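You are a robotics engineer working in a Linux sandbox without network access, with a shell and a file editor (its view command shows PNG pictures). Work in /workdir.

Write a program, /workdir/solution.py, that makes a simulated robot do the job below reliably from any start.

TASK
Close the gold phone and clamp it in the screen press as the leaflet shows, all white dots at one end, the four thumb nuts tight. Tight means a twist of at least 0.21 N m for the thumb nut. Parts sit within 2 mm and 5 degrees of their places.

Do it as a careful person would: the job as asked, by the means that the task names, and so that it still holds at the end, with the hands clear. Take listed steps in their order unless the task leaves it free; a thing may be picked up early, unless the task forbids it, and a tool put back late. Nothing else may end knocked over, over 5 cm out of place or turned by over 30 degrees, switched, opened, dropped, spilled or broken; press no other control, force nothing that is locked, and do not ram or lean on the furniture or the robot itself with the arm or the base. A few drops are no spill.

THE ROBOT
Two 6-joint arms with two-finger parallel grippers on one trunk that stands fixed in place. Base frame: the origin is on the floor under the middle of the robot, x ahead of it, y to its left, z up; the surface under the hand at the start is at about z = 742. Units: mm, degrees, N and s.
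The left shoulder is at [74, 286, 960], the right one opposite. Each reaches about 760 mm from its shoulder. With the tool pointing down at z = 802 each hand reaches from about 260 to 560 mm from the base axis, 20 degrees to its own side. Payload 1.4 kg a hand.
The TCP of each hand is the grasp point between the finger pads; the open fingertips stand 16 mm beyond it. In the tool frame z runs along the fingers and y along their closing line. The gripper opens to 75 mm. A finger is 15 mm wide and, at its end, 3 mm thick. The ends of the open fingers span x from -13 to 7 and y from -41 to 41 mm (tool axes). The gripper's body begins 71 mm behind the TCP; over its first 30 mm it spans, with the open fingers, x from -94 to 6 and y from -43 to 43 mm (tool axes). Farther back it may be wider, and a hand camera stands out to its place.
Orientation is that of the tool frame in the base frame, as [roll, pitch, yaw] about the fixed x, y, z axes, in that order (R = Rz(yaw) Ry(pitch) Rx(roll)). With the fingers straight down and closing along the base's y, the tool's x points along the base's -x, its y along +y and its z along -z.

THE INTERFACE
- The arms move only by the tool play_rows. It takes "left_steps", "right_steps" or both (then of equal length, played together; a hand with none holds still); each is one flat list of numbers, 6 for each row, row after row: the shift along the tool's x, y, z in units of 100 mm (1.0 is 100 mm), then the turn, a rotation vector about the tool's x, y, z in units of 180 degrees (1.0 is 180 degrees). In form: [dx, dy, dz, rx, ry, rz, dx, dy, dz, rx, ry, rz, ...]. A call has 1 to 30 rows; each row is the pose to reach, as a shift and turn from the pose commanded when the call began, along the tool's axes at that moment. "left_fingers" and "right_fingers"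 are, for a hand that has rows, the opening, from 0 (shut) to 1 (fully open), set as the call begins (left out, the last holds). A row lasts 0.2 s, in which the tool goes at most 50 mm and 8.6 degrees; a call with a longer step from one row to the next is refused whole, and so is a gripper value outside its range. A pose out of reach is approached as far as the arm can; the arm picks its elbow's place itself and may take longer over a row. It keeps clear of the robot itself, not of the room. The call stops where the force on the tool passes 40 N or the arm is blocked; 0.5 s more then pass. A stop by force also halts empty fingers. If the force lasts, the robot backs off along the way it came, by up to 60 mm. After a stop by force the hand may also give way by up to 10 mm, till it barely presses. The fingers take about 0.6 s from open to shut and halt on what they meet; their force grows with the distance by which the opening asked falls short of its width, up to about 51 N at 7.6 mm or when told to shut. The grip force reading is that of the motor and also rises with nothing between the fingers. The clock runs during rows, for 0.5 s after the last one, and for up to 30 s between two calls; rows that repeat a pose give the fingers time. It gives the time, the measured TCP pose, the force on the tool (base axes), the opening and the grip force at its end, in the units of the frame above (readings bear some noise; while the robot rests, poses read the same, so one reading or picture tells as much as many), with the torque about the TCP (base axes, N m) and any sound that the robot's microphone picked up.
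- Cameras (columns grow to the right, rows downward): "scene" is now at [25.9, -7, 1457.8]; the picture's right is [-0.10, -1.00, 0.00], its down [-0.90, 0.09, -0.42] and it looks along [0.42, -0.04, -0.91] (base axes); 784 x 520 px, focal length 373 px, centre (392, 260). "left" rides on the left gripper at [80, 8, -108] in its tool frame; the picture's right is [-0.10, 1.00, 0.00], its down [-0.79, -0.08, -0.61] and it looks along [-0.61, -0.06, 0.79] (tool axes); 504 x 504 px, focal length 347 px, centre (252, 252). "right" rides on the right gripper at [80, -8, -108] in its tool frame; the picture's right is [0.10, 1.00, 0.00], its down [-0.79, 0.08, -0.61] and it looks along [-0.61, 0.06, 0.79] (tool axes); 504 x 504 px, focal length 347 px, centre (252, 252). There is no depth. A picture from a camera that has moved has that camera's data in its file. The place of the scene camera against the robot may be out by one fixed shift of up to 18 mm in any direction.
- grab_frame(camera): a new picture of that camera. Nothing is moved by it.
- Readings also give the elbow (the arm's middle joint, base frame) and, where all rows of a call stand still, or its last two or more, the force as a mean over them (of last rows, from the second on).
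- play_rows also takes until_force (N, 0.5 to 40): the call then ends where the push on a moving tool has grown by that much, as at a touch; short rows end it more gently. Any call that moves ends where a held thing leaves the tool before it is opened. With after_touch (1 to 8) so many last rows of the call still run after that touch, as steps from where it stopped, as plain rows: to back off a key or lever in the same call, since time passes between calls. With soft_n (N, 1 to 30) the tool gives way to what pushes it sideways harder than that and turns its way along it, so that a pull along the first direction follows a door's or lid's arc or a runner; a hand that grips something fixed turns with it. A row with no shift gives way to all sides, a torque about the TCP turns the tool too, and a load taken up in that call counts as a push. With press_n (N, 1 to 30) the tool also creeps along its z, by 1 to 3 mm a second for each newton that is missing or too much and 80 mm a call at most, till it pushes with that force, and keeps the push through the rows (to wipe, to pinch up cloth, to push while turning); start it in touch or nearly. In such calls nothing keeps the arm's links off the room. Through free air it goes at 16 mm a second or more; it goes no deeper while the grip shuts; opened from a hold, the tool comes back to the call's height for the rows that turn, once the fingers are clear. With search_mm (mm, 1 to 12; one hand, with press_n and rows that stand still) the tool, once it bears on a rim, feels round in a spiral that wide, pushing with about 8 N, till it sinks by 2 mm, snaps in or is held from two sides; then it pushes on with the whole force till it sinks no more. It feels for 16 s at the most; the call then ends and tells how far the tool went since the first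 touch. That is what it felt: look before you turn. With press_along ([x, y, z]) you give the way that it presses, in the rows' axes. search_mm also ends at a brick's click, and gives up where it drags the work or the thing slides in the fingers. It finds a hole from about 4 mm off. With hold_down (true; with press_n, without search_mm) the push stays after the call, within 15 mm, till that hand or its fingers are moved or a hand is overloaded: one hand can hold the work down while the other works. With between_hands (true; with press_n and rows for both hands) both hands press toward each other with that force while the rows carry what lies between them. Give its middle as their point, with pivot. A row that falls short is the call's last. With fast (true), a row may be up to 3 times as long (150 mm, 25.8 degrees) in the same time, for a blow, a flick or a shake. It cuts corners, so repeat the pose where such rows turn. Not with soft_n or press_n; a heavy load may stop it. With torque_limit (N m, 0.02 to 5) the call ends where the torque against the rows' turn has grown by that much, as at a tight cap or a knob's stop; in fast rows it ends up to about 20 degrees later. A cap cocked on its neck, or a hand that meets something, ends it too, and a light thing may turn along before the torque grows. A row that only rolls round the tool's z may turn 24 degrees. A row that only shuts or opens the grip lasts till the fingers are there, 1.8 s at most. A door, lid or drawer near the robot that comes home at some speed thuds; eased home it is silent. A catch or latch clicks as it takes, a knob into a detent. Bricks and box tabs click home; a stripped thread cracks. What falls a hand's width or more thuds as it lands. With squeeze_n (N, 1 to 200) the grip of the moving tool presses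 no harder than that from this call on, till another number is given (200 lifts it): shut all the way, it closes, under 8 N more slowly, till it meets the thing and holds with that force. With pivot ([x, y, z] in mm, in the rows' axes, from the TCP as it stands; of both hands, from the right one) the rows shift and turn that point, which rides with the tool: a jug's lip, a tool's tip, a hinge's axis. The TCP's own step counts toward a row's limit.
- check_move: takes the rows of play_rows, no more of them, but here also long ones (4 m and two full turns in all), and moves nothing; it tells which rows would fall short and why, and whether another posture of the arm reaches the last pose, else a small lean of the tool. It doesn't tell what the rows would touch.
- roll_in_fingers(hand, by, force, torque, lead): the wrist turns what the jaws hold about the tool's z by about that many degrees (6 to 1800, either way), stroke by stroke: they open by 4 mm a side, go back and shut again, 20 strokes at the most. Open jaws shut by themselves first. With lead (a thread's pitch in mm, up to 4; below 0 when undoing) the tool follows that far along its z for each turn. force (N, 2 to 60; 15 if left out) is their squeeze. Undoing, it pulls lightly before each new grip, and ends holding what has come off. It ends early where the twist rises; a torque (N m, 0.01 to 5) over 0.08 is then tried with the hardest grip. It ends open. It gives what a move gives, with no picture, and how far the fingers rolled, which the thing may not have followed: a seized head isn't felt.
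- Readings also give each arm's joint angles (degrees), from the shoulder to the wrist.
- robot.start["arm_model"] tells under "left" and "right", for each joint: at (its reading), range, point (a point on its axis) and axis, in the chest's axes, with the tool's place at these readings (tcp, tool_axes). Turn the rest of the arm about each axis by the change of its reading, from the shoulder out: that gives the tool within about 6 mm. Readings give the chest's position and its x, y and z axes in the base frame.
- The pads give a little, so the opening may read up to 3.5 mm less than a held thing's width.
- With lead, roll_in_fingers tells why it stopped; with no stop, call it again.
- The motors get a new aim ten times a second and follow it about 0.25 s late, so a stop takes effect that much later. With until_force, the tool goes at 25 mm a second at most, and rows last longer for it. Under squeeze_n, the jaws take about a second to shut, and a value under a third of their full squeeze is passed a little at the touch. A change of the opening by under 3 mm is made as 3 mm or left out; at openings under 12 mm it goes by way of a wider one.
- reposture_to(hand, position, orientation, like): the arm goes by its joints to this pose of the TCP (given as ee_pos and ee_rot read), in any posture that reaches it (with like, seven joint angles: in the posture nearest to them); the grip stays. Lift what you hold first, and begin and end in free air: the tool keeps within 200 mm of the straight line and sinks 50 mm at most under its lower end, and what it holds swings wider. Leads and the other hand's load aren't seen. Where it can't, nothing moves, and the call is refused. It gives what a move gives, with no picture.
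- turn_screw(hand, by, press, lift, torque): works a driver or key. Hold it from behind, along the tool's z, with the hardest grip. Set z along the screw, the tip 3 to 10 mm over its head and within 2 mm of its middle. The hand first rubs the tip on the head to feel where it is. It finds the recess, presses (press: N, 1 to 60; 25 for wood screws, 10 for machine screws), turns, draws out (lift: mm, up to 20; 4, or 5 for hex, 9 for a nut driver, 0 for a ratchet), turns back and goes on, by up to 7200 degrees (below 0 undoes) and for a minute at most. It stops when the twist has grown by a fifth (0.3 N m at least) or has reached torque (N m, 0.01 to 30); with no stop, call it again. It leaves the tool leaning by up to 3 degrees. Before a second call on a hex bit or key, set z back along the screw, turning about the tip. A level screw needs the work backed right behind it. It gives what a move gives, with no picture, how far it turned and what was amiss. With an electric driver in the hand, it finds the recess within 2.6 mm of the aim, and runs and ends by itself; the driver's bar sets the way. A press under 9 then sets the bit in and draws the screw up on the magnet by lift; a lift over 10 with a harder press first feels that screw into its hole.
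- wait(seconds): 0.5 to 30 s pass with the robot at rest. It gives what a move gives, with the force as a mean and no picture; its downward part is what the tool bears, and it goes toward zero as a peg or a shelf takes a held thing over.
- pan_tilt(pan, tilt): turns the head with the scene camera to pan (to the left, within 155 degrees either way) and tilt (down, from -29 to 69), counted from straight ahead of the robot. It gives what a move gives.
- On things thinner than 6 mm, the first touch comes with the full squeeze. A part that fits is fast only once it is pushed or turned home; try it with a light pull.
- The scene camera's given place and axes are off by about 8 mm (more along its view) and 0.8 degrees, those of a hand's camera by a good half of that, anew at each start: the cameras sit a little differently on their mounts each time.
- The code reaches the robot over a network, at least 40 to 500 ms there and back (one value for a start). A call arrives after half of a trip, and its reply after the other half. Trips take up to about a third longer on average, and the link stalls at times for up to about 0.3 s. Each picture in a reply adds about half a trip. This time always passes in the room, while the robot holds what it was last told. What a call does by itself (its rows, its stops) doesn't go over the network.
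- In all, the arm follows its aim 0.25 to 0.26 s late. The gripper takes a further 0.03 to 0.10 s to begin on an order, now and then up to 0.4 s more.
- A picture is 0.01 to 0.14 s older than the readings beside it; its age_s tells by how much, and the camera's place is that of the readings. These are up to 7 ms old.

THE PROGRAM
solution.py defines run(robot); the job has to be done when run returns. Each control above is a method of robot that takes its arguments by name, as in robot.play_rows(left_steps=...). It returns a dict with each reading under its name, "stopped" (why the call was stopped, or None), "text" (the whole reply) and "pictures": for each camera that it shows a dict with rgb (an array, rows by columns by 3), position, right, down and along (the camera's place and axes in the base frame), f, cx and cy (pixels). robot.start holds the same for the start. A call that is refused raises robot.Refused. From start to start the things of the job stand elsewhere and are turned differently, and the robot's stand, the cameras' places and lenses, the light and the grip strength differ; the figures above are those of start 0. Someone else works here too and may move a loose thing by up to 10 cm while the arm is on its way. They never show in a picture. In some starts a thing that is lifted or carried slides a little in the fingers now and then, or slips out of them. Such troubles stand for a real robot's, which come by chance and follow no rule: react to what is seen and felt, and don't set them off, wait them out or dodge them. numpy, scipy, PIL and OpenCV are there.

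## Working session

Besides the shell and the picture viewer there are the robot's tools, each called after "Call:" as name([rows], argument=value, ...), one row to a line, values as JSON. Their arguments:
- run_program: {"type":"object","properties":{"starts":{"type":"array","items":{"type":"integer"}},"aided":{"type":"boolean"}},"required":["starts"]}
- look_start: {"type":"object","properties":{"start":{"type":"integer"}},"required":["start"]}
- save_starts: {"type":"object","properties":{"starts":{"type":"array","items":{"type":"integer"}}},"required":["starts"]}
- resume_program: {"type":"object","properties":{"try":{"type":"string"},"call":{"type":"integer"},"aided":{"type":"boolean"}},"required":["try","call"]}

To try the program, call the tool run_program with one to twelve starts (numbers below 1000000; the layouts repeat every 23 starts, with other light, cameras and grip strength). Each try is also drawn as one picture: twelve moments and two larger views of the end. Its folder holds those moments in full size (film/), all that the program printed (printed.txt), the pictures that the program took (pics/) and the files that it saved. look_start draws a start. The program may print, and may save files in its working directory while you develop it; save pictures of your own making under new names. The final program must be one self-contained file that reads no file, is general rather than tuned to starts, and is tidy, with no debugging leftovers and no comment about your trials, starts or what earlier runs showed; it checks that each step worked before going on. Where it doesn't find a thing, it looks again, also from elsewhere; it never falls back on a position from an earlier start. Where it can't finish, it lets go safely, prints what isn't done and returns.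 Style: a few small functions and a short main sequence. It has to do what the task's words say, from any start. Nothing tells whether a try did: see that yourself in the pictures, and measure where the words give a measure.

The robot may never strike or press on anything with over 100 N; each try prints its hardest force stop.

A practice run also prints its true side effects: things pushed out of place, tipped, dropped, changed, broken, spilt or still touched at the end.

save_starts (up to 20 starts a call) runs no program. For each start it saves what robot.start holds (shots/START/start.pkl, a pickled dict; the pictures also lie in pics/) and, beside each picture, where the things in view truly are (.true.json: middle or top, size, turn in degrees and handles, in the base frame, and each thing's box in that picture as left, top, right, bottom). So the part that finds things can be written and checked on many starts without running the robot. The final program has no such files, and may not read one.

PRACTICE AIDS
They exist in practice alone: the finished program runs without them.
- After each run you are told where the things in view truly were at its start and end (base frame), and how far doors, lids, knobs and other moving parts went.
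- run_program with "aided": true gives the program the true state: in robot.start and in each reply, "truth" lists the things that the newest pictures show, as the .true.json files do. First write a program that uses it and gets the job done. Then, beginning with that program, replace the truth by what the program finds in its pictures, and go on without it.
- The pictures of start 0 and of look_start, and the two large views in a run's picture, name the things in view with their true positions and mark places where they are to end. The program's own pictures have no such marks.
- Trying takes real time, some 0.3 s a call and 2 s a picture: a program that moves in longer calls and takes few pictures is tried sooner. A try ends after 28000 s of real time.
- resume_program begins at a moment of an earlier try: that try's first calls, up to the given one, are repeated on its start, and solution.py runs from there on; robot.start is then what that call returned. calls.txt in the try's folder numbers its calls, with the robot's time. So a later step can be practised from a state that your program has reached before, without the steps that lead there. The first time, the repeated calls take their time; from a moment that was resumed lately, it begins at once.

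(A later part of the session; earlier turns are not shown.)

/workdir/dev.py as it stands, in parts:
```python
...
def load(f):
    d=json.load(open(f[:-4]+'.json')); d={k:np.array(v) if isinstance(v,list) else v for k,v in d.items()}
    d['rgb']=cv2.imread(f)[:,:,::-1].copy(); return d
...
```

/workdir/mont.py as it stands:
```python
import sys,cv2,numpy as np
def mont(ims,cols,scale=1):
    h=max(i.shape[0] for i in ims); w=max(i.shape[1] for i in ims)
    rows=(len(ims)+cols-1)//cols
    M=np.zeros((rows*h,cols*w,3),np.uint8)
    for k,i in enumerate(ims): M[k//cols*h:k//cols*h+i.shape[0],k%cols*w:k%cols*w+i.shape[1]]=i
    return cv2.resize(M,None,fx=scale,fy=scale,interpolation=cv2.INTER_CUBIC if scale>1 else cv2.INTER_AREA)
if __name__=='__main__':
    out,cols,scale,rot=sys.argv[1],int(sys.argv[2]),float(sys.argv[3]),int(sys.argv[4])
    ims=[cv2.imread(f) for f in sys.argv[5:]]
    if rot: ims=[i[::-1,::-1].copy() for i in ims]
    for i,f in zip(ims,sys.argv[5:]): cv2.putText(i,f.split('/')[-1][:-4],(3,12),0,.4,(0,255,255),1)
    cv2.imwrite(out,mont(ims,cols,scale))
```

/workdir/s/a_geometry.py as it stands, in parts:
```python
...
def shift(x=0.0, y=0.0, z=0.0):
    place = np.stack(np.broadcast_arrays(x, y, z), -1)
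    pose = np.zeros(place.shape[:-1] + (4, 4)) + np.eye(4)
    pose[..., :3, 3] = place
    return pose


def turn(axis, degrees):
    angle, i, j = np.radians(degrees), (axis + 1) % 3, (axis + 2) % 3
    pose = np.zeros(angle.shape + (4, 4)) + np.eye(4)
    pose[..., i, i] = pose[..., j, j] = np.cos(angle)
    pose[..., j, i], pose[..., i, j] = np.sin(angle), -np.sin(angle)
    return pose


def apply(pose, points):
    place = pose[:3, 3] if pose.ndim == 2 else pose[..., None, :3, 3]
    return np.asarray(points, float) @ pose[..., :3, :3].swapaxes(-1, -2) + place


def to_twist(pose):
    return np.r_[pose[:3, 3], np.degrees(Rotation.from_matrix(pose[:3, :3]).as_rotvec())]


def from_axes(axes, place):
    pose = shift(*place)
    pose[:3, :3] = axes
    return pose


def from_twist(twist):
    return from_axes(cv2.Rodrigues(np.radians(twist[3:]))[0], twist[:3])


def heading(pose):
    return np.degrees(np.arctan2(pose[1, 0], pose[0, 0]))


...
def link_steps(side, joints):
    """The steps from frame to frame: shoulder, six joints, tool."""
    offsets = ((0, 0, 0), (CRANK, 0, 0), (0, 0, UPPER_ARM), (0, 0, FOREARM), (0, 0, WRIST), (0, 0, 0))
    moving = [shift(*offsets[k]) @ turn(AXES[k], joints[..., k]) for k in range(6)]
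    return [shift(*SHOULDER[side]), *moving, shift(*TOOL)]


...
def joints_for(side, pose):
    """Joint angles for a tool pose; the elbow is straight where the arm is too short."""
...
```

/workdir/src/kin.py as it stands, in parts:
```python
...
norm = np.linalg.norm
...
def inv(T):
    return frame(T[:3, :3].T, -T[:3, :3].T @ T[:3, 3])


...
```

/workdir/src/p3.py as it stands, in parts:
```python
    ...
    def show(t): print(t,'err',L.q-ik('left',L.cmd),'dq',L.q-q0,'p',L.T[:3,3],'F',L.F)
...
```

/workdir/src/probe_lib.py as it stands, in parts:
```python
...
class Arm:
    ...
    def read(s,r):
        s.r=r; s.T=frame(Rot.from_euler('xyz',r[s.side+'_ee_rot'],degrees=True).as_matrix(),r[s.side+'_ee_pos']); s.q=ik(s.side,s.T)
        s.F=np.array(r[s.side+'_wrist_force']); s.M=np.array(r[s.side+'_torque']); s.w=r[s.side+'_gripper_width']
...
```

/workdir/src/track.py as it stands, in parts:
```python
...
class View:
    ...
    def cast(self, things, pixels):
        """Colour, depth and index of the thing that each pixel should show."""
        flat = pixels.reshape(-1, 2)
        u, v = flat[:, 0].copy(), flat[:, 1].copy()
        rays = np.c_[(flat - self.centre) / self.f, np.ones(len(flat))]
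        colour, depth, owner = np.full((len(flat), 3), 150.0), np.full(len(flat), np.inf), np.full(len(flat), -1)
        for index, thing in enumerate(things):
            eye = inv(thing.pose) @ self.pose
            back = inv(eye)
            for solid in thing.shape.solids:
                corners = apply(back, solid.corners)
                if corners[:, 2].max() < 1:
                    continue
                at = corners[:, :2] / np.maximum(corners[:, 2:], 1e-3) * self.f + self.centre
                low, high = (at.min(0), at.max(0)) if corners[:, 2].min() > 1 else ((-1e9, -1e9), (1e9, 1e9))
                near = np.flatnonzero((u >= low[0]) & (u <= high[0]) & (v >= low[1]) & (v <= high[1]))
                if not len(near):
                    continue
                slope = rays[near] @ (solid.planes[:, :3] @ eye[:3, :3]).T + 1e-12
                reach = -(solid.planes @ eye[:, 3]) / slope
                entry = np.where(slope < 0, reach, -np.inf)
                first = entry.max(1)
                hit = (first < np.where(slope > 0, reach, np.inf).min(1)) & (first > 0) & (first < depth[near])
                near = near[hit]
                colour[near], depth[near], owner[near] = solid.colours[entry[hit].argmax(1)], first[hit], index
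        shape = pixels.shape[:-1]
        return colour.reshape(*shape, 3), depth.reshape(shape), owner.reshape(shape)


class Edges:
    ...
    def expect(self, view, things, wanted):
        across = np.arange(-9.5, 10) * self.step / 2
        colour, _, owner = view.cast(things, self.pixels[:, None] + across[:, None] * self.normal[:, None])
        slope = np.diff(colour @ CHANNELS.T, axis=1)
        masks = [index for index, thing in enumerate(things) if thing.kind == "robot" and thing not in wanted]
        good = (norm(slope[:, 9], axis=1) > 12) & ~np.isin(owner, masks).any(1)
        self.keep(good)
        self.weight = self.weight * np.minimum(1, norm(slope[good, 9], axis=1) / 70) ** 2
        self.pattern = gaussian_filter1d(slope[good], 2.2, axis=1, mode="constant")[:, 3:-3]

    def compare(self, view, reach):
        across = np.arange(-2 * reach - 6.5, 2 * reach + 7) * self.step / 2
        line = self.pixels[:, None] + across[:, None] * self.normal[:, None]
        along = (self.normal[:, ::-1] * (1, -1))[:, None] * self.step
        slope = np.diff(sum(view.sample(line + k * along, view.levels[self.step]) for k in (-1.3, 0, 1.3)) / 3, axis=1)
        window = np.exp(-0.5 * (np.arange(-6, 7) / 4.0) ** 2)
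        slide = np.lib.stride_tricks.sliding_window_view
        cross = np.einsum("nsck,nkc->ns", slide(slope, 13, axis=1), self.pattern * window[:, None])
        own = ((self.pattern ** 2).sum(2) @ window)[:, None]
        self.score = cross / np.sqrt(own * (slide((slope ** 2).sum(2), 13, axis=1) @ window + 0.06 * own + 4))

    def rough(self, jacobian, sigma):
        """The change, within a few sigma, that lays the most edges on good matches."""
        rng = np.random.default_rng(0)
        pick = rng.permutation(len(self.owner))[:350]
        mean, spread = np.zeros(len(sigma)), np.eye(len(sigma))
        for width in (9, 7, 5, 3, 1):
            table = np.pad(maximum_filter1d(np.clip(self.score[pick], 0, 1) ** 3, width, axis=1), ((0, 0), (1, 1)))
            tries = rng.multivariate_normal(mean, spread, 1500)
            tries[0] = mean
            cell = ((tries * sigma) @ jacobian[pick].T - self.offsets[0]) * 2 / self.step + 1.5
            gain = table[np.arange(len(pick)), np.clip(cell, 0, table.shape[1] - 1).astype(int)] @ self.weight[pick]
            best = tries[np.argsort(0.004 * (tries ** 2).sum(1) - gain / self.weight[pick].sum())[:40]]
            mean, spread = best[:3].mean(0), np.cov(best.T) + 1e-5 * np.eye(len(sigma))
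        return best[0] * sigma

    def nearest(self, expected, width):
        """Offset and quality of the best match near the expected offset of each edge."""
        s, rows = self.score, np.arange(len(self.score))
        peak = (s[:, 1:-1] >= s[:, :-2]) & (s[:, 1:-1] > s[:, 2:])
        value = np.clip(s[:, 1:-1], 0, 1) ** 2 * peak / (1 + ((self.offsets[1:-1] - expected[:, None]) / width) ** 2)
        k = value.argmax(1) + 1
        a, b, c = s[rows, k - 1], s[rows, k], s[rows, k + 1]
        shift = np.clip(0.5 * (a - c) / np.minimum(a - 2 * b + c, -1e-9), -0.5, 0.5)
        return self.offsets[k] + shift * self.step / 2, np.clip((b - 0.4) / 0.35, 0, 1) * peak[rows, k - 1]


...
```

View /workdir/pics/m.png

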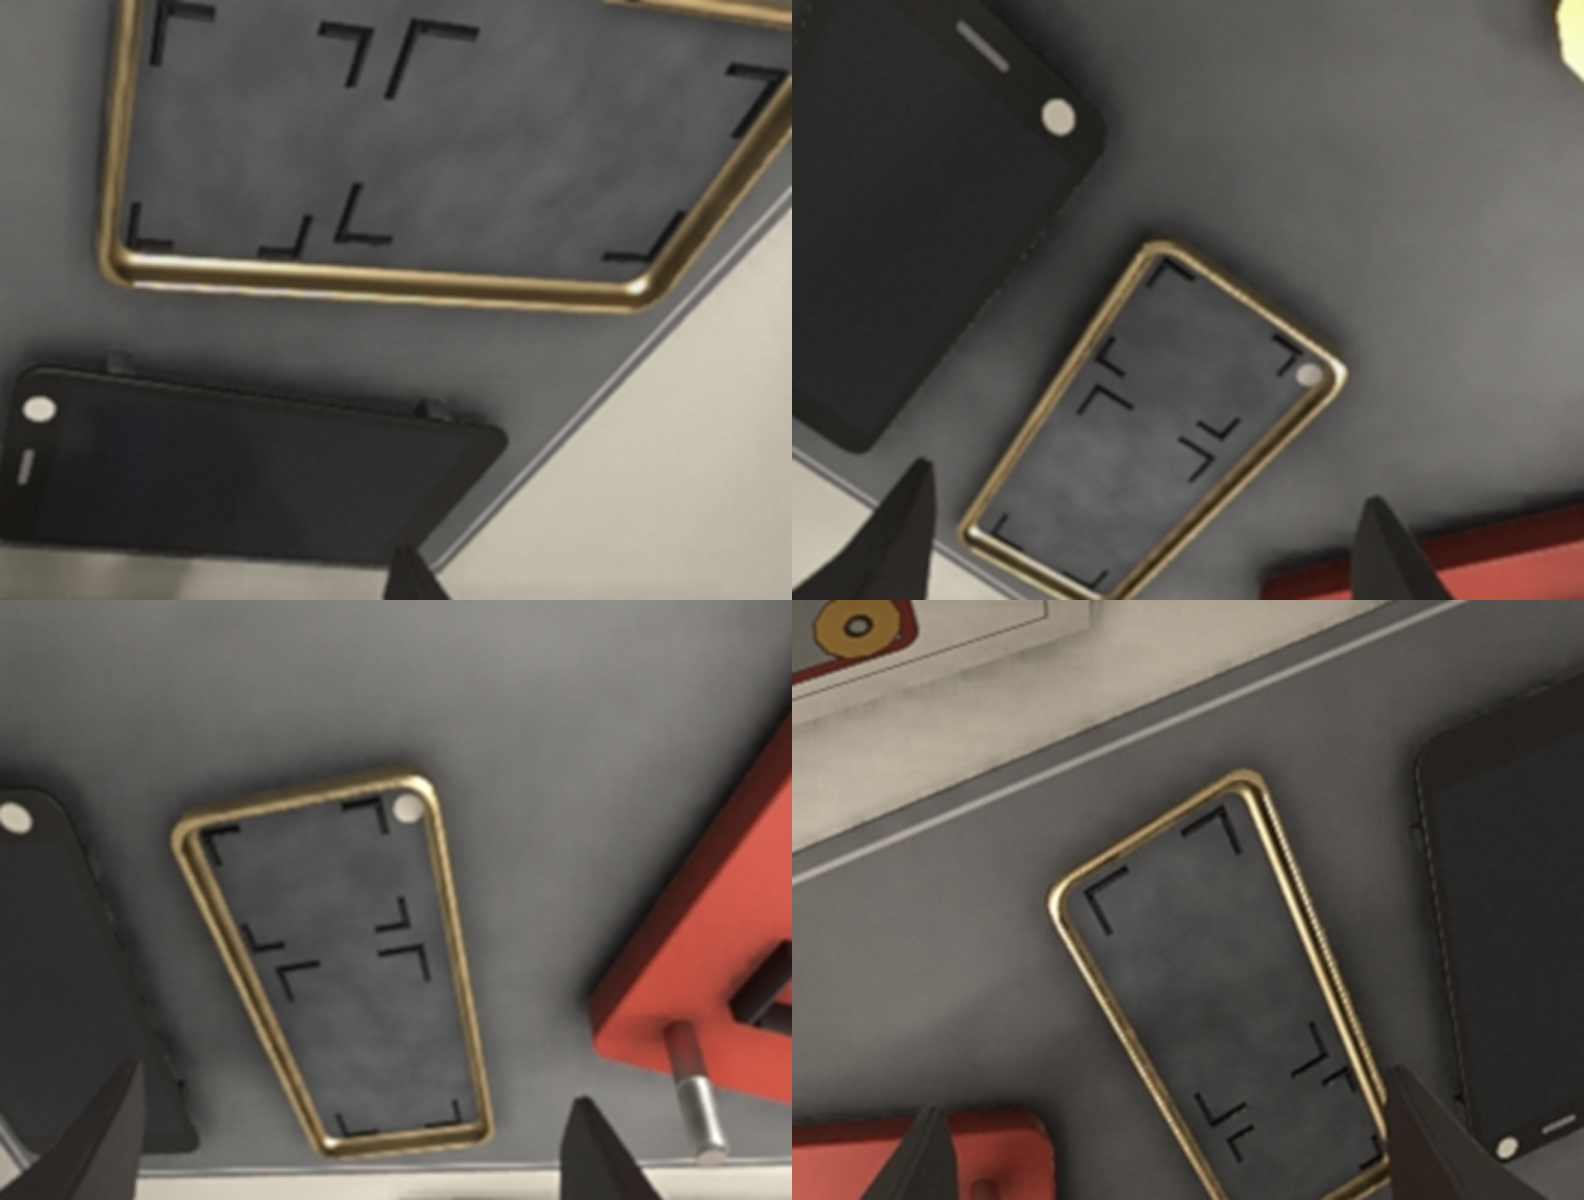

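```bash
cd /workdir && cat > s/b_shapes.py <<'E'


# ---------------------------------------------------------------- shapes

class Solid:
    """A convex body of one colour. Upright faces are darker by `shade`; `trust` weighs its edges."""

    def __init__(self, corners, colour, shade=0.65, trust=1.0):
        self.corners, self.trust = np.array(corners, float), trust
        hull = ConvexHull(self.corners)
        self.planes, face = np.unique(hull.equations.round(6) + 0.0, axis=0, return_inverse=True)
        face, normals = face.ravel(), self.planes[:, :3]
        self.colours = np.outer(shade + (1 - shade) * np.abs(normals[:, 2]), colour)
        self.edges = [(*self.corners[np.delete(hull.simplices[i], k)], normals[face[i]], normals[face[j]])
                      for i, near in enumerate(hull.neighbors) for k, j in enumerate(near) if face[i] < face[j]]

    def samples(self, spacing):
        """Rows of point, edge direction, the two face normals and weight."""
        printed = np.ptp(self.corners[:, 2]) < 0.25
        for a, b, one, other in self.edges:
            length = norm(b - a)
            if self.trust and length > 0.3 and not (printed and max(one[2], other[2]) < 0.9):
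                count, weight = max(1, round(length / spacing)), self.trust * min(1, length / spacing)
                for k in range(count):
                    yield [*(a + (b - a) * (k + 0.5) / count), *((b - a) / length), *one, *other, weight]


class Shape:
    """Solids that move as one; the first is the main body."""

    def __init__(self, spacing, *solids):
        self.solids = solids
        self.samples = np.array([row for solid in solids for row in solid.samples(spacing)]).reshape(-1, 13)
        self.half, self.face = solids[0].corners.max(0)[:2], solids[0].corners[:, 2].max()


def prism(outline, low, high, colour, **look):
    return Solid([(x, y, z) for x, y in outline for z in (low, high)], colour, **look)


def box(x0, x1, y0, y1):
    return np.array([(x0, y0), (x1, y0), (x1, y1), (x0, y1)], float)


def disc(x, y, radius):
    angle = np.radians(np.arange(0, 360, 30))
    return np.stack([x + radius * np.cos(angle), y + radius * np.sin(angle)], 1)


def rounded(length, width, radius):
    angle = np.radians([90 * corner + 30 * k for corner in range(4) for k in range(4)])
    middles = np.repeat(CORNERS, 4, 0) * (np.array([length, width]) / 2 - radius)
    return middles + radius * np.stack([np.cos(angle), np.sin(angle)], 1)


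def rim(outer, inner, low, high, colour, **look):
    return [prism([outer[k - 1], outer[k], inner[k], inner[k - 1]], low, high, colour, **look)
            for k in range(len(outer))]


def corner_guides(middle, half, leg, thick, low, high):
    x, y = half
    legs = box(x, x + thick, y - leg, y + thick), box(x - leg, x, y, y + thick)
    return [prism(one * corner + middle, low, high, BLACK, shade=0.9) for corner in CORNERS for one in legs]


def finger(side):
    tip = [(x, y, 16) for x in (7, -5) for y in (0, 2)]
    knee = [(6.5, 0, -11), (6.5, 7.3, -11), (-25, 0.8, -11), (-25, 7, -11)]
    root = [(6.5, 3, -61), (6.5, 24, -61), (6.5, 24, -52), (-70, 3, -45), (-70, 24, -45), (-70, 3, -61)]
    return Shape(1.5, Solid(np.array(tip + knee) * (1, side, 1), CHARCOAL, shade=1),
                 Solid(np.array(knee + root) * (1, side, 1), CHARCOAL, shade=1, trust=0.3))


BLACK, CHARCOAL, WHITE, STEEL = (30, 30, 30), (45, 45, 45), (220, 218, 210), (170, 170, 170)
CORNERS = np.array([(1, 1), (-1, 1), (-1, -1), (1, -1)])
STUDS, STUD_TOP, GUIDE_TOP = CORNERS * (72.3, 45.1), 55.0, 23.0
BOARD_POCKET, BATTERY_POCKET = (-39.1, -3.2), (20.1, 0.0)
SHAPES = {
    "mat": Shape(10, prism(box(-175, 175, -277.5, 277.5), -2, 0, (105, 105, 105), shade=0.8, trust=0.3),
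                 prism(box(-205, 440, -308, 295), -30, -2, WHITE, trust=0)),
    "base": Shape(3, prism(rounded(180, 122, 7.4), 0, 15, (165, 55, 50)),
                  prism(disc(-79.3, 0, 7.4), 15, 15.2, WHITE),
                  *corner_guides((0, 0), (63.3, 30.1), 16.2, 3.2, 15, GUIDE_TOP),
                  *[prism(disc(*stud, 4), 15, 36, (140, 90, 85), shade=0.8, trust=0) for stud in STUDS],
                  *[prism(disc(*stud, 4), 36, STUD_TOP, STEEL, shade=0.8, trust=0.6) for stud in STUDS]),
    "plate": Shape(3, prism(box(-84, 84, -56, 56), 0, 5, (190, 190, 195), shade=0.55),
                   prism(disc(0, 0, 13.6), 5, 28, CHARCOAL),
                   *[prism(disc(*stud, 4.85), 5, 5.1, CHARCOAL) for stud in STUDS]),
    "pad": Shape(2.5, prism(rounded(123.8, 57.7, 6.4), 0, 5, (235, 95, 45), shade=0.75)),
    "screen": Shape(2.5, prism(rounded(124, 58, 7), 0, 3, (42, 42, 42), shade=0.9),
                    prism(disc(-56, 17.8, 3.3), 3, 3.1, WHITE),
                    prism(box(-57, -55.1, -4.5, 4.5), 3, 3.1, (120, 120, 120))),
    "phone": Shape(2.5, prism(rounded(123, 56.6, 6), 0, 1.2, (85, 85, 87), trust=0),
                   *rim(rounded(123.6, 57.2, 6.2), rounded(121.2, 54.8, 5), 0, 7, (175, 150, 100), shade=0.8),
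                   prism(disc(-52.1, 21.9, 3), 1.2, 1.4, WHITE),
                   *corner_guides(BOARD_POCKET, (15.6, 18.5), 7, 1.6, 1.2, 1.9),
                   *corner_guides(BATTERY_POCKET, (34.6, 17.5), 10, 1.6, 1.2, 1.9)),
    "battery": Shape(2, prism(box(-33.5, 33.5, -16.9, 16.9), 0, 4, (175, 175, 178)),
                     prism(box(20.8, 29.4, -14.9, 14.9), 4, 4.1, (60, 120, 205)),
                     prism(box(-33.5, -28.6, -16.9, 16.9), 4, 4.1, (205, 135, 55))),
    "nut": Shape(1.5, prism(disc(0, 0, 14.1), 5, 15, (170, 130, 55), shade=0.6),
                 prism(disc(0, 0, 4), 15, 15.1, (30, 22, 10))),
    "board": Shape(1.5, prism(box(-14.6, 14.6, -17.8, 17.8), 0, 2.2, (35, 85, 50)),
                   prism(box(-12.9, 5.2, -16.3, 16.3), 2.2, 4, (140, 140, 138)),
                   prism(box(8.3, 13.8, -7.1, 7.1), 2.2, 2.7, (200, 110, 45))),
}
FINGERS = {side: finger(side) for side in (1, -1)}
PALM = Shape(1, prism(box(-94, 9, -90, 90), -100, -55, CHARCOAL, trust=0))
DECK = Shape(1, prism(box(-200, 165, -445, 445), 870, 895, CHARCOAL, trust=0))
E
cat > s/c_belief.py <<'E'


# ---------------------------------------------------------------- belief

class Node:
    """A frame that hangs on a parent frame; `error` is what the pictures have taught about it."""

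    def __init__(self, belief, parent, local, sigma, shape=None, kind="robot"):
        self.belief, self.shape, self.kind = belief, shape, kind
        self.rows = slice(len(belief.cov), len(belief.cov) + 6)
        belief.nodes.append(self)
        belief.cov = np.pad(belief.cov, (0, 6))
        self.seen = self.match = 0.0
        self.hang(parent, local, sigma)

    @property
    def pose(self):
        own = self.local @ self.error
        return self.parent.pose @ own if self.parent else own

    def hang(self, parent, local, sigma):
        self.parent, self.local, self.error = parent, local, np.eye(4)
        self.forget(1.0, sigma)

    def hand_over(self, parent, sigma):
        self.hang(parent, inv(parent.pose) @ self.pose, sigma)

    def forget(self, share, sigma):
        """Lets a share of what was learnt fade back to zero, give or take `sigma`."""
        kept = np.sqrt(1 - share)
        self.error = from_twist(kept * to_twist(self.error))
        self.belief.cov[self.rows] *= kept
        self.belief.cov[:, self.rows] *= kept
        self.doubt(np.sqrt(share) * np.array(sigma))

    def doubt(self, sigma):
        self.belief.cov[self.rows, self.rows] += np.diag(np.square(sigma))

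    def jacobian(self, frame):
        """How all errors move this node, as a twist in `frame`."""
        result, back, node = np.zeros((6, len(self.belief.cov))), inv(frame), self
        while node:
            pose = back @ node.pose
            result[:, node.rows] = np.kron(np.eye(2), pose[:3, :3])
            result[:3, node.rows][:, 3:] = np.radians(np.cross(pose[:3, 3], pose[:3, :3].T).T)
            node = node.parent
        return result


class Belief:
    """All frames and the joint covariance of their errors."""

    def __init__(self):
        self.nodes, self.cov = [], np.zeros((0, 0))

    def save(self):
        return self.cov.copy(), [(node.parent, node.local, node.error) for node in self.nodes]

    def restore(self, saved):
        self.cov = saved[0].copy()
        for node, state in zip(self.nodes, saved[1]):
            node.parent, node.local, node.error = state

    def nudge(self, change):
        for node in self.nodes:
            node.error = node.error @ from_twist(change[node.rows])
E
cat > s/d_vision.py <<'E'


# ---------------------------------------------------------------- matching shapes to a picture

CHANNELS = np.float32([[0.3, 0.5, 0.2], [1.0, -1.0, 0.0], [0.5, 0.5, -1.0]])
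WIDE = ((4, 16), (2, 6), (1, 4), (1, 3))
NEAR = ((2, 9), (1, 4), (1, 3))
FINE = ((1, 6), (1, 3))
GOOD_MATCH = 0.45


class View:
    """A picture, in brightness and two colour differences, and the node of its camera."""

    def __init__(self, picture, camera):
        rgb = picture["rgb"].astype(np.float32)
        self.camera, self.focal = camera, picture["f"]
        self.centre, self.size = np.array([picture["cx"], picture["cy"]]) - 0.5, np.array(rgb.shape[1::-1])
        self.rgb = rgb  #DEV
        some = rgb[::6, ::6].reshape(-1, 3) + 1
        tint = some / some.mean(1, keepdims=True)
        grey = np.median(tint[np.ptp(tint, axis=1) <= max(0.35, np.ptp(tint, axis=1).min())], 0)
        image = rgb / grey @ CHANNELS.T
        self.levels = {step: cv2.GaussianBlur(image, (0, 0), blur) for step, blur in ((1, 0.6), (2, 1.6), (4, 3.4))}

    def project(self, points):
        local = apply(inv(self.camera.pose), points)
        return local[..., :2] / np.maximum(local[..., 2:], 1e-3) * self.focal + self.centre, local[..., 2]

    def inside(self, pixels, border=0):
        return ((pixels > border) & (pixels < self.size - 1 - border)).all(-1)

    def sample(self, pixels, step=1):
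        u, v = np.moveaxis(np.clip(pixels, -1e4, 1e4).astype(np.float32), -1, 0)
        return cv2.remap(self.levels[step], u, v, cv2.INTER_LINEAR, borderMode=cv2.BORDER_REPLICATE)

    def cast(self, things, pixels):
        """Colour, depth and index of the thing that each pixel should show."""
        rays = np.c_[(pixels.reshape(-1, 2) - self.centre) / self.focal, np.ones(pixels.size // 2)]
        u, v = rays[:, 0].copy(), rays[:, 1].copy()
        colour, depth, owner = np.full(rays.shape, 150.0), np.full(len(rays), np.inf), np.full(len(rays), -1)
        camera = self.camera.pose
        for index, thing in enumerate(things):
            eye = inv(thing.pose) @ camera
            back = inv(eye)
            for solid in thing.shape.solids:
                corners = apply(back, solid.corners)
                at = corners[:, :2] / np.maximum(corners[:, 2:], 1e-3)
                low, high = (at.min(0), at.max(0)) if corners[:, 2].min() > 1 else ((-9, -9), (9, 9))
                near = np.flatnonzero((u >= low[0]) & (u <= high[0]) & (v >= low[1]) & (v <= high[1]))
                if not len(near) or corners[:, 2].max() < 1:
                    continue
                slope = rays[near] @ (solid.planes[:, :3] @ eye[:3, :3]).T + 1e-12
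                reach = -(solid.planes @ eye[:, 3]) / slope
                entry = np.where(slope < 0, reach, -np.inf)
                first = entry.max(1)
                hit = (first < np.where(slope > 0, reach, np.inf).min(1)) & (first > 0) & (first < depth[near])
                near = near[hit]
                colour[near], depth[near], owner[near] = solid.colours[entry[hit].argmax(1)], first[hit], index
        shape = pixels.shape[:-1]
        return (colour @ CHANNELS.T).reshape(*shape, 3), depth.reshape(shape), owner.reshape(shape)


class Edges:
    """The edge points that a view should show, and how well the picture matches at offsets across each."""

    def __init__(self, view, things, wanted, step, reach):
        self.step, self.offsets = step, np.arange(-2 * reach, 2 * reach + 1) * step / 2
        self.gather(view, wanted)
        self.keep(view.inside(self.pixels, 3 * step) & (self.depth > 20))
        self.keep(view.cast(things, self.pixels)[1] > self.depth - 0.3)
        self.expect(view, things, wanted)
        if len(self.owner):
            self.compare(view, reach)

    def keep(self, mask):
        for name in ("owner", "weight", "pixels", "depth", "normal", "jacobian"):
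            setattr(self, name, getattr(self, name)[mask])

    def gather(self, view, wanted):
        columns = [self.outline(view, thing) for thing in wanted]
        self.owner = np.repeat(np.arange(len(wanted)), [len(column[0]) for column in columns])
        *plain, blocks = zip(*columns)
        self.pixels, self.depth, self.normal, self.weight = map(np.concatenate, plain)
        self.jacobian = block_diag(*blocks)

    def outline(self, view, thing):
        """Pixel, depth, normal, weight and shift per twist for a thing's silhouette and sharp edges."""
        pose, rows = inv(view.camera.pose) @ thing.pose, thing.shape.samples
        sight = inv(pose)[:3, 3] - rows[:, :3]
        one, other = (sight * rows[:, 6:9]).sum(1) > 0, (sight * rows[:, 9:12]).sum(1) > 0
        rows = rows[(one != other) | (one & ((rows[:, 6:9] * rows[:, 9:12]).sum(1) < 0.5))][::self.step]
        local, direction = apply(pose, rows[:, :3]), rows[:, 3:6] @ pose[:3, :3].T
        depth = np.maximum(local[:, 2:], 1)
        flat = local[:, :2] / depth
        along = direction[:, :2] - flat * direction[:, 2:]
        length = norm(along, axis=1) + 1e-9
        normal = along[:, ::-1] * (1, -1) / length[:, None]
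        pull = np.c_[normal, -(flat * normal).sum(1)] * view.focal / depth @ pose[:3, :3]
        weight = rows[:, 12] * np.minimum(1, length * np.minimum(1, view.focal / depth[:, 0]))
        jacobian = np.c_[pull, np.radians(np.cross(rows[:, :3], pull))]
        return flat * view.focal + view.centre, depth[:, 0], normal, weight, jacobian

    def expect(self, view, things, wanted):
        across = np.arange(-9.5, 10) * self.step / 2
        colour, _, owner = view.cast(things, self.pixels[:, None] + across[:, None] * self.normal[:, None])
        slope = np.diff(colour, axis=1)
        contrast = norm(slope[:, 9], axis=1)
        masks = [index for index, thing in enumerate(things) if thing.kind == "robot" and thing not in wanted]
        good = (contrast > 12) & ~np.isin(owner, masks).any(1)
        self.weight = self.weight * np.minimum(1, contrast / 70) ** 2
        self.keep(good)
        self.pattern = gaussian_filter1d(slope[good], 2.2, axis=1, mode="constant")[:, 3:-3]

    def compare(self, view, reach):
        across = np.arange(-2 * reach - 6.5, 2 * reach + 7) * self.step / 2
        line = self.pixels[:, None] + across[:, None] * self.normal[:, None]
        along = (self.normal[:, ::-1] * (1, -1))[:, None] * self.step
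        slope = np.diff(sum(view.sample(line + k * along, self.step) for k in (-1.3, 0, 1.3)) / 3, axis=1)
        window = np.exp(-0.5 * (np.arange(-6, 7) / 4.0) ** 2)
        slide = np.lib.stride_tricks.sliding_window_view
        cross = np.einsum("nsck,nkc->ns", slide(slope, 13, axis=1), self.pattern * window[:, None])
        own = ((self.pattern ** 2).sum(2) @ window)[:, None]
        self.score = cross / np.sqrt(own * (slide((slope ** 2).sum(2), 13, axis=1) @ window + 0.06 * own + 4))

    def rough(self, prior):
        """The offsets, within a few sigma of the prior, that lay the most edges on good matches."""
        rng = np.random.default_rng(0)
        pick = rng.permutation(len(self.owner))[:350]
        modes, sizes, _ = np.linalg.svd(self.jacobian @ np.linalg.cholesky(prior), full_matrices=False)
        modes = (modes * sizes)[:, :10]
        count = modes.shape[1]
        mean, spread = np.zeros(count), np.eye(count)
        for width in (9, 7, 5, 5, 3, 1):
            table = np.pad(maximum_filter1d(np.clip(self.score[pick], 0, 1) ** 3, width, axis=1), ((0, 0), (1, 1)))
            tries = np.vstack([mean, rng.multivariate_normal(mean, spread, 1200)])
            cell = np.clip((tries @ modes[pick].T - self.offsets[0]) * 2 / self.step + 1.5, 0, table.shape[1] - 1)
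            gain = table[np.arange(len(pick)), cell.astype(int)] @ self.weight[pick] / self.weight[pick].sum()
            best = tries[np.argsort(0.003 * (tries ** 2).sum(1) - gain)[:50]]
            mean, spread = best[:4].mean(0), np.cov(best.T) + 1e-5 * np.eye(count)
        return modes @ best[0]

    def nearest(self, expected, width):
        """Offset and quality of the best match near the expected offset of each edge."""
        score, rows = self.score, np.arange(len(self.score))
        peak = (score[:, 1:-1] >= score[:, :-2]) & (score[:, 1:-1] > score[:, 2:])
        distance = (self.offsets[1:-1] - expected[:, None]) / width
        k = (np.clip(score[:, 1:-1], 0, 1) ** 2 * peak / (1 + distance ** 2)).argmax(1) + 1
        a, b, c = score[rows, k - 1], score[rows, k], score[rows, k + 1]
        fraction = np.clip(0.5 * (a - c) / np.minimum(a - 2 * b + c, -1e-9), -0.5, 0.5)
        return self.offsets[k] + fraction * self.step / 2, np.clip((b - 0.4) / 0.35, 0, 1) * peak[rows, k - 1]

    def fit(self, prior, moved, expected, weight):
        """Robust least squares. Gives the gain, the pull on the prior and how well each edge matches."""
        for width in np.array([2.0, 1.4, 1.0, 0.7, 0.7]) * self.step:
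            offset, quality = self.nearest(expected, 1.5 * width)
            trust = weight * quality / (1 + ((offset - expected) / width) ** 2) ** 2 / self.step ** 2
            information = self.jacobian.T @ (self.jacobian * trust[:, None])
            damping = inv(np.eye(len(prior)) + information @ prior)
            pull = damping @ (self.jacobian.T @ (trust * offset) + information @ moved)
            expected = self.jacobian @ (prior @ pull - moved)
        return damping @ information, pull, quality * (np.abs(offset - expected) < 1.3 * self.step)


def align(view, things, wanted, schedule):
    """Updates the belief so that the edges of `wanted` fit the picture, and notes how well each one does."""
    belief = view.camera.belief
    total, counted, learnt = np.zeros(len(belief.cov)), np.ones(len(wanted)), 0.0
    jitter = np.diag(np.tile(np.square([0.15, 0.15, 0.3, 0.3, 0.3, 0.15]), len(wanted)))
    for thing in wanted:
        thing.seen = thing.match = 0.0
    for step, reach in schedule:
        edges = Edges(view, things, wanted, step, reach)
        if len(edges.owner) < 10:
            continue
        relative = np.vstack([thing.jacobian(thing.pose) - view.camera.jacobian(thing.pose) for thing in wanted])
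        lever = belief.cov @ relative.T
        prior = relative @ lever + jitter
        expected = edges.rough(prior) if (step, reach) == schedule[0] else np.zeros(len(edges.owner))
        gain, pull, good = edges.fit(prior, relative @ total, expected, edges.weight * counted[edges.owner])
        belief.nudge(lever @ pull - total)
        total, learnt = lever @ pull, lever @ gain @ lever.T
        for index, thing in enumerate(wanted):
            weight = edges.weight * (edges.owner == index)
            thing.seen, thing.match = weight.sum(), weight @ good / (weight.sum() + 1e-9)
            counted[index] = step > 1 or (thing.match > 0.3 and thing.seen > 5)
    belief.cov = belief.cov - learnt
    belief.cov = (belief.cov + belief.cov.T) / 2


# ---------------------------------------------------------------- finding shapes in a picture

def features(image):
    """Colour slopes and hue, scaled so that faint and strong ones count almost alike."""
    image = cv2.GaussianBlur(np.float32(image), (0, 0), 0.9)
    slopes = np.dstack([cv2.Sobel(image, -1, 1, 0), cv2.Sobel(image, -1, 0, 1)])
    hue = image[..., 1:] / (image[..., :1] + 20)
    return (slopes / np.sqrt((slopes ** 2).sum(2, keepdims=True) + 40 ** 2),
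            hue / np.sqrt((hue ** 2).sum(2, keepdims=True) + 0.25 ** 2))


def ground_pixels(view, middle, cells, cell):
    span = np.arange(-cells, cells + 1) * cell
    return view.project(middle + np.dstack([*np.meshgrid(span, span), np.zeros((len(span), len(span)))]))[0]


def likely_poses(view, thing, ground, others, radius, count):
    """The level poses within `radius` of the thing's own where the picture, seen from above, looks most like it."""
    start, shape = thing.pose[:3, 3], thing.shape
    cell = max(1.0, norm(shape.half) / 45, radius / 220)
    middle, small, large = start + (0, 0, shape.face), int(norm(shape.half) / cell) + 5, int(radius / cell)
    pixels, patch = ground_pixels(view, middle, large + small, cell), ground_pixels(view, middle, small, cell)
    free = view.inside(pixels, 2) & (view.cast(others, pixels)[2] < 0)
    free = cv2.erode(np.float32(free), np.ones((3, 3)))[..., None]
    slopes, hue = features(view.sample(pixels))
    size = [fft.next_fast_len(len(pixels), True)] * 2
    spectrum = fft.rfft2(np.dstack([slopes, hue, (hue ** 2).sum(2), np.ones_like(free)]) * free, size, (0, 1))
    headings = np.arange(0, 360, 360 if thing.kind == "nut" else 4 if small > 30 else 8)
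    scores = []
    for angle in headings:
        thing.local = inv(thing.parent.pose) @ shift(*start) @ turn(Z, angle)
        colour, _, owner = view.cast([thing, *ground], patch)
        slopes, hue = features(colour)
        body = np.float32(owner == 0)
        slopes *= cv2.dilate(body, np.ones((5, 5)))[..., None]
        body = 0.3 * body[..., None] / (body.sum() + 1)
        kernel = np.dstack([slopes / ((slopes ** 2).sum() + 1), 2 * hue * body, -body, -(hue ** 2 * body).sum(2)])
        product = (spectrum * fft.rfft2(kernel, size, (0, 1)).conj()).sum(2)
        scores.append(fft.irfft2(product, size)[:2 * large + 1, :2 * large + 1])
    scores = np.array(scores)
    peaks = np.argwhere(scores == maximum_filter(scores, (min(7, len(headings)), 9, 9), mode="wrap"))
    peaks = peaks[np.argsort(-scores[tuple(peaks.T)])[:count]]
    view.peaks = scores[tuple(peaks.T)]  #DEV
    return [shift(*(start + cell * np.array([x - large, y - large, 0]))) @ turn(Z, headings[k]) for k, y, x in peaks]
E
cat > d2.py <<'E'
import json,pickle,glob,time,sys,os
from mont import mont
for _f in sorted(glob.glob('/workdir/s/[a-y]_*.py')): exec(compile(open(_f).read(),_f,'exec'))
np.set_printoptions(precision=2,suppress=True,linewidth=200)
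def campose(p):
    U,_,V=np.linalg.svd(np.stack([p['right'],p['down'],p['along']],1)); return from_axes(U@V,p['position'])
def draw(view,things,wanted=None,scale=2,crop=None):
    im=cv2.resize(view.rgb[:,:,::-1].astype(np.uint8),None,fx=scale,fy=scale,interpolation=cv2.INTER_CUBIC)
    E=Edges(view,things,wanted or [t for t in things if len(t.shape.samples)],1,3)
    if len(E.owner):
      off,q=E.nearest(np.zeros(len(E.owner)),1)
      for p,o,qq in zip((E.pixels+.5)*scale,off,q):
        cv2.circle(im,(int(p[0]),int(p[1])),0 if scale<3 else 1,(0,255,0) if abs(o)<1.3 and qq>.5 else (255,0,255),-1)
    if crop: im=im[int(crop[2]*scale):int(crop[3]*scale),int(crop[0]*scale):int(crop[1]*scale)].copy()
    return im
def truth_of(things):
    return [(t['name'].split()[-1],shift(*t['centre'][:2],t['foot_top_z'][0])@turn(Z,t['yaw'])) for t in things if 'tablet' not in t['name'] and t['name'].split()[-1] in SHAPES]
E
cat > t5.py <<'E'
from d2 import *
e=[e for e in pickle.load(open('runs/007_start0/log.pkl','rb')) if 'pic' in e and e['pic']['rgb'].shape[0]!=504][0]
p=e['pic']
B=Belief(); W=Node(B,None,np.eye(4),[0]*6); cam=Node(B,W,campose(p),[8,8,12,.6,.6,.6]); deck=Node(B,W,np.eye(4),[0]*6,DECK)
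v=View(p,cam)
mat=Node(B,W,shift(450,50,742),[8,8,.01,.01,.01,3],SHAPES['mat'],'mat')
t0=time.time()
L=likely_poses(v,mat,[],[deck],300,4); print([(P[:2,3],round(heading(P))) for P in L],v.peaks,time.time()-t0)
mat.local=L[0]; align(v,[mat,deck],[mat],NEAR); print(mat.pose[:3,3],heading(mat.pose),mat.match,to_twist(cam.error))
things=[]
for k in ['base','plate','pad','pad','screen','phone','battery','nut','nut','nut','nut','board']:
    t0=time.time()
    t=Node(B,W,shift(*mat.pose[:2,3],742+7*(k=='screen')),[4,4,.3,.2,.2,5],SHAPES[k],k)
    L=likely_poses(v,t,[mat],[deck]+things,340,4); t.local=L[0]; things.append(t); t1=time.time()
    align(v,[mat,deck]+things,[t],FINE)
    print(k,[(*P[:2,3].round().astype(int).tolist(),round(heading(P))) for P in L],v.peaks,'%.2f %.0f | %.1f %.1f'%(t.match,t.seen,t1-t0,time.time()-t1))
cv2.imwrite('pics/m.png',draw(v,[mat,deck]+things,scale=4,crop=(240,590,180,440)))
E
python3 t5.py
```

```text
[(array([428.13,  28.13]), 44), (array([435.42,  28.13]), -136), (array([471.87, -15.61]), 44), (array([515.61, -59.36]), 44)] [0.5  0.42 0.4  0.35] 0.5103580951690674
[425.34  27.42 742.  ] 45.20631443975157 0.6917835961721148 [-0.36  0.26 11.98 -0.04 -0.07  0.07]
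base [(476, 95, -68), (476, 95, 112), (462, 124, -64), (462, 124, 116)] [0.86 0.81 0.32 0.32] 0.95 186 | 1.7 0.0
plate [(341, 220, -136), (341, 220, 44), (361, 240, 44), (361, 240, -136)] [0.88 0.88 0.34 0.34] 0.98 147 | 1.6 0.0
pad [(382, -38, -72), (382, -38, 108), (210, 79, -44), (210, 79, 136)] [1.03 1.03 0.6  0.6 ] 1.00 86 | 2.6 0.0
pad [(210, 79, 136), (210, 79, -44), (388, -41, -72), (388, -41, 108)] [0.6 0.6 0.3 0.3] 1.00 48 | 2.4 0.0
screen [(657, -74, 44), (655, -74, -136), (665, -65, -136), (672, -58, 44)] [0.9  0.78 0.68 0.67] 0.92 51 | 2.6 0.0
phone [(603, -9, 52), (603, -9, -128), (617, 10, -128), (615, 8, 52)] [0.47 0.39 0.24 0.24] 0.50 135 | 3.0 0.1
battery [(475, -190, 160), (470, -188, -16), (261, 329, -136), (490, -195, -16)] [0.86 0.44 0.44 0.36] 0.98 89 | 1.1 0.0
nut [(503, -117, 0), (549, -147, 0), (316, 42, 0), (543, -249, 0)] [0.96 0.93 0.92 0.78] 1.00 43 | 0.1 0.0
nut [(549, -147, 0), (316, 42, 0), (543, -249, 0), (717, 288, 0)] [0.94 0.92 0.79 0.38] 1.00 43 | 0.1 0.0
nut [(316, 42, 0), (543, -249, 0), (717, 288, 0), (727, 263, 0)] [0.92 0.79 0.38 0.37] 0.95 51 | 0.1 0.0
nut [(543, -249, 0), (717, 288, 0), (727, 263, 0), (546, 238, 0)] [0.79 0.38 0.37 0.26] 1.00 44 | 0.1 0.0
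board [(499, -287, -64), (506, -307, 112), (495, -281, 128), (727, 190, -144)] [0.59 0.41 0.26 0.24] 0.93 92 | 1.0 0.0
```

View /workdir/pics/m.png

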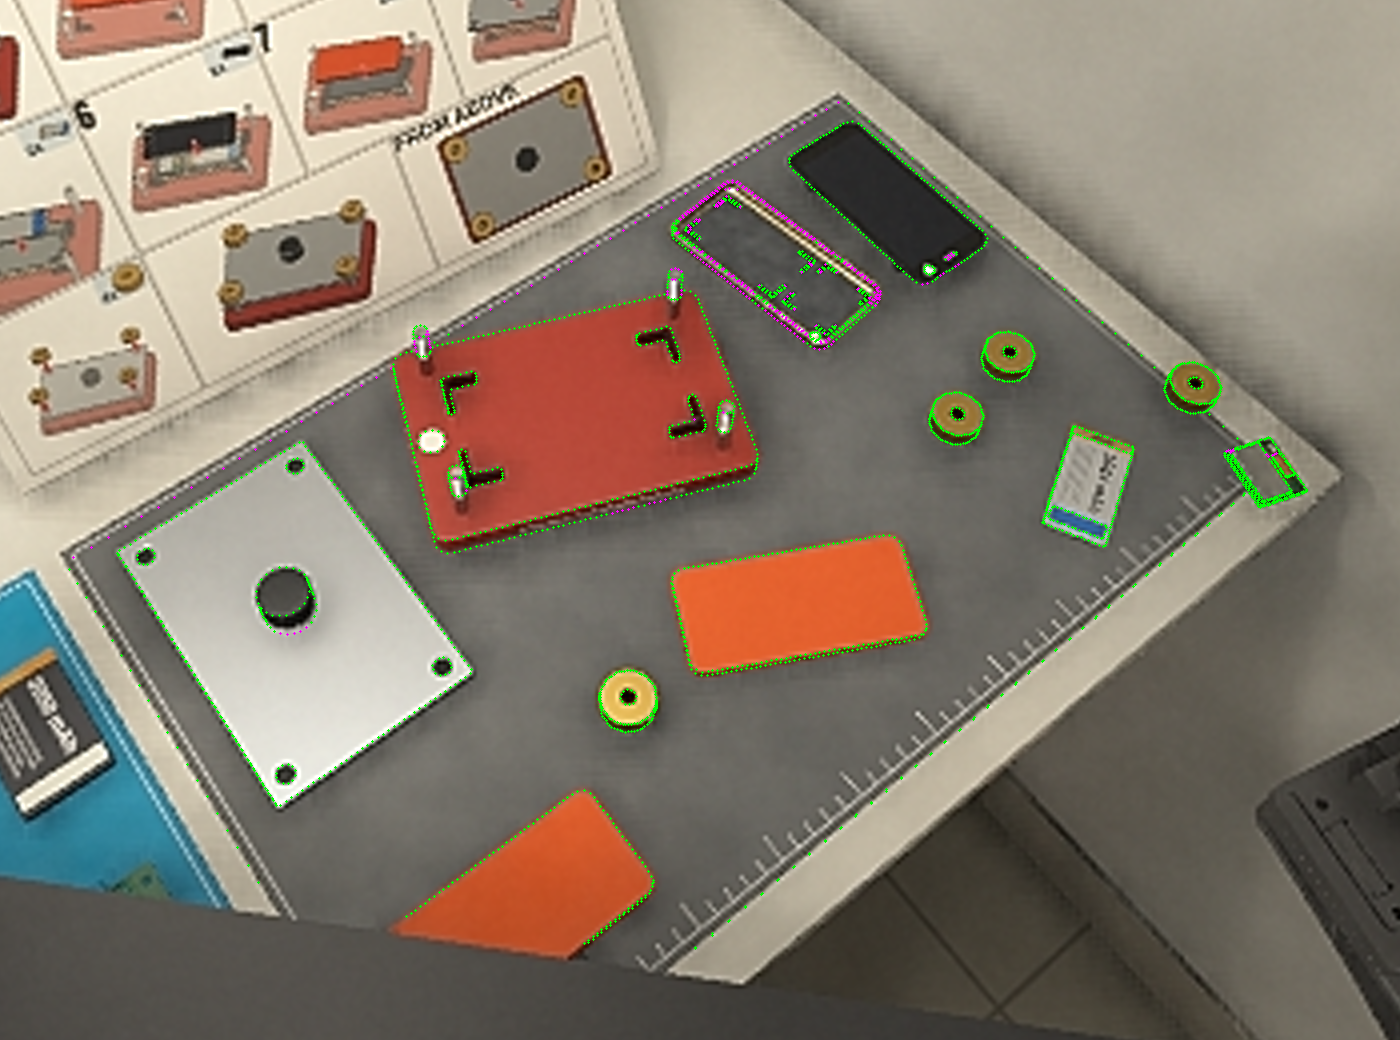

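```bash
cd /workdir && cat > t6.py <<'E'
from d2 import *
def spheres(w):
    f=[(x,s*(w/2+y),z,r) for s in (1,-1) for x,y,z,r in [(4,1,12,3),(-3,1,12,3),(2,2,3,4),(-9,2,3,4),(0,4,-10,6),(-19,4,-10,6),(-2,8,-28,9),(-30,10,-28,10),(-5,12,-50,13),(-40,12,-50,13),(-78,5,-55,14)]]
    body=[(x,y,-80,20) for x in (-10,-44,-78) for y in (-27,27)]
    return {7:f+body+[(-44,0,-115,32),(88,0,-120,22),(45,0,-100,12)],5:[(0,0,0,38)],4:[(0,0,0,45),(-62,0,74,40),(-50,0,25,35)],3:[(0,0,0,50),(0,0,70,40),(0,0,130,35),(0,0,190,35)]}
ims=[]
for s in (0,4,13,22):
    st=pickle.load(open(f'shots/{s}/start.pkl','rb')); p=st['pictures']['scene']; im=cv2.resize(cv2.convertScaleAbs(p['rgb'][:,:,::-1],alpha=1.5),None,fx=1,fy=1)
    C=inv(campose(p))
    for side in ('left','right'):
        T=from_axes(Rotation.from_euler('xyz',st[side+'_ee_rot'],degrees=True).as_matrix(),st[side+'_ee_pos'])
        L=list(itertools.accumulate(link_steps(side,joints_for(side,T)),np.matmul))
        for k,S in spheres(75).items():
            for *c,r in S:
                x=apply(C@L[k],c); cv2.circle(im,(int(p['cx']+p['f']*x[0]/x[2]),int(p['cy']+p['f']*x[1]/x[2])),int(r*p['f']/x[2]),(0,255,0) if k==7 else (0,0,255))
    ims.append(im)
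cv2.imwrite('pics/m.png',mont(ims,2,1))
E
python3 t6.py; ls runs/005_start0/film runs/006_start0/film; python3 mont.py pics/s.png 3 1 0 $(ls runs/005_start0/film/* | sed -n '2p;4p;6p;8p;9p;10p'); python3 -c "
import cv2;print(cv2.imread('/workdir/pics/s.png').shape)"
```

```text
runs/005_start0/film:
00_0s.png
01_8s.png
02_19s.png
03_26s.png
04_38s.png
05_52s.png
06_68s.png
07_82s.png
08_96s.png
09_101s.png
10_114s.png
11_125s.png

runs/006_start0/film:
00_0s.png
01_6s.png
02_6s.png
03_13s.png
04_18s.png
05_24s.png
06_24s.png
07_31s.png
08_38s.png
09_46s.png
10_46s.png
11_47s.png
(800, 1920, 3)
```

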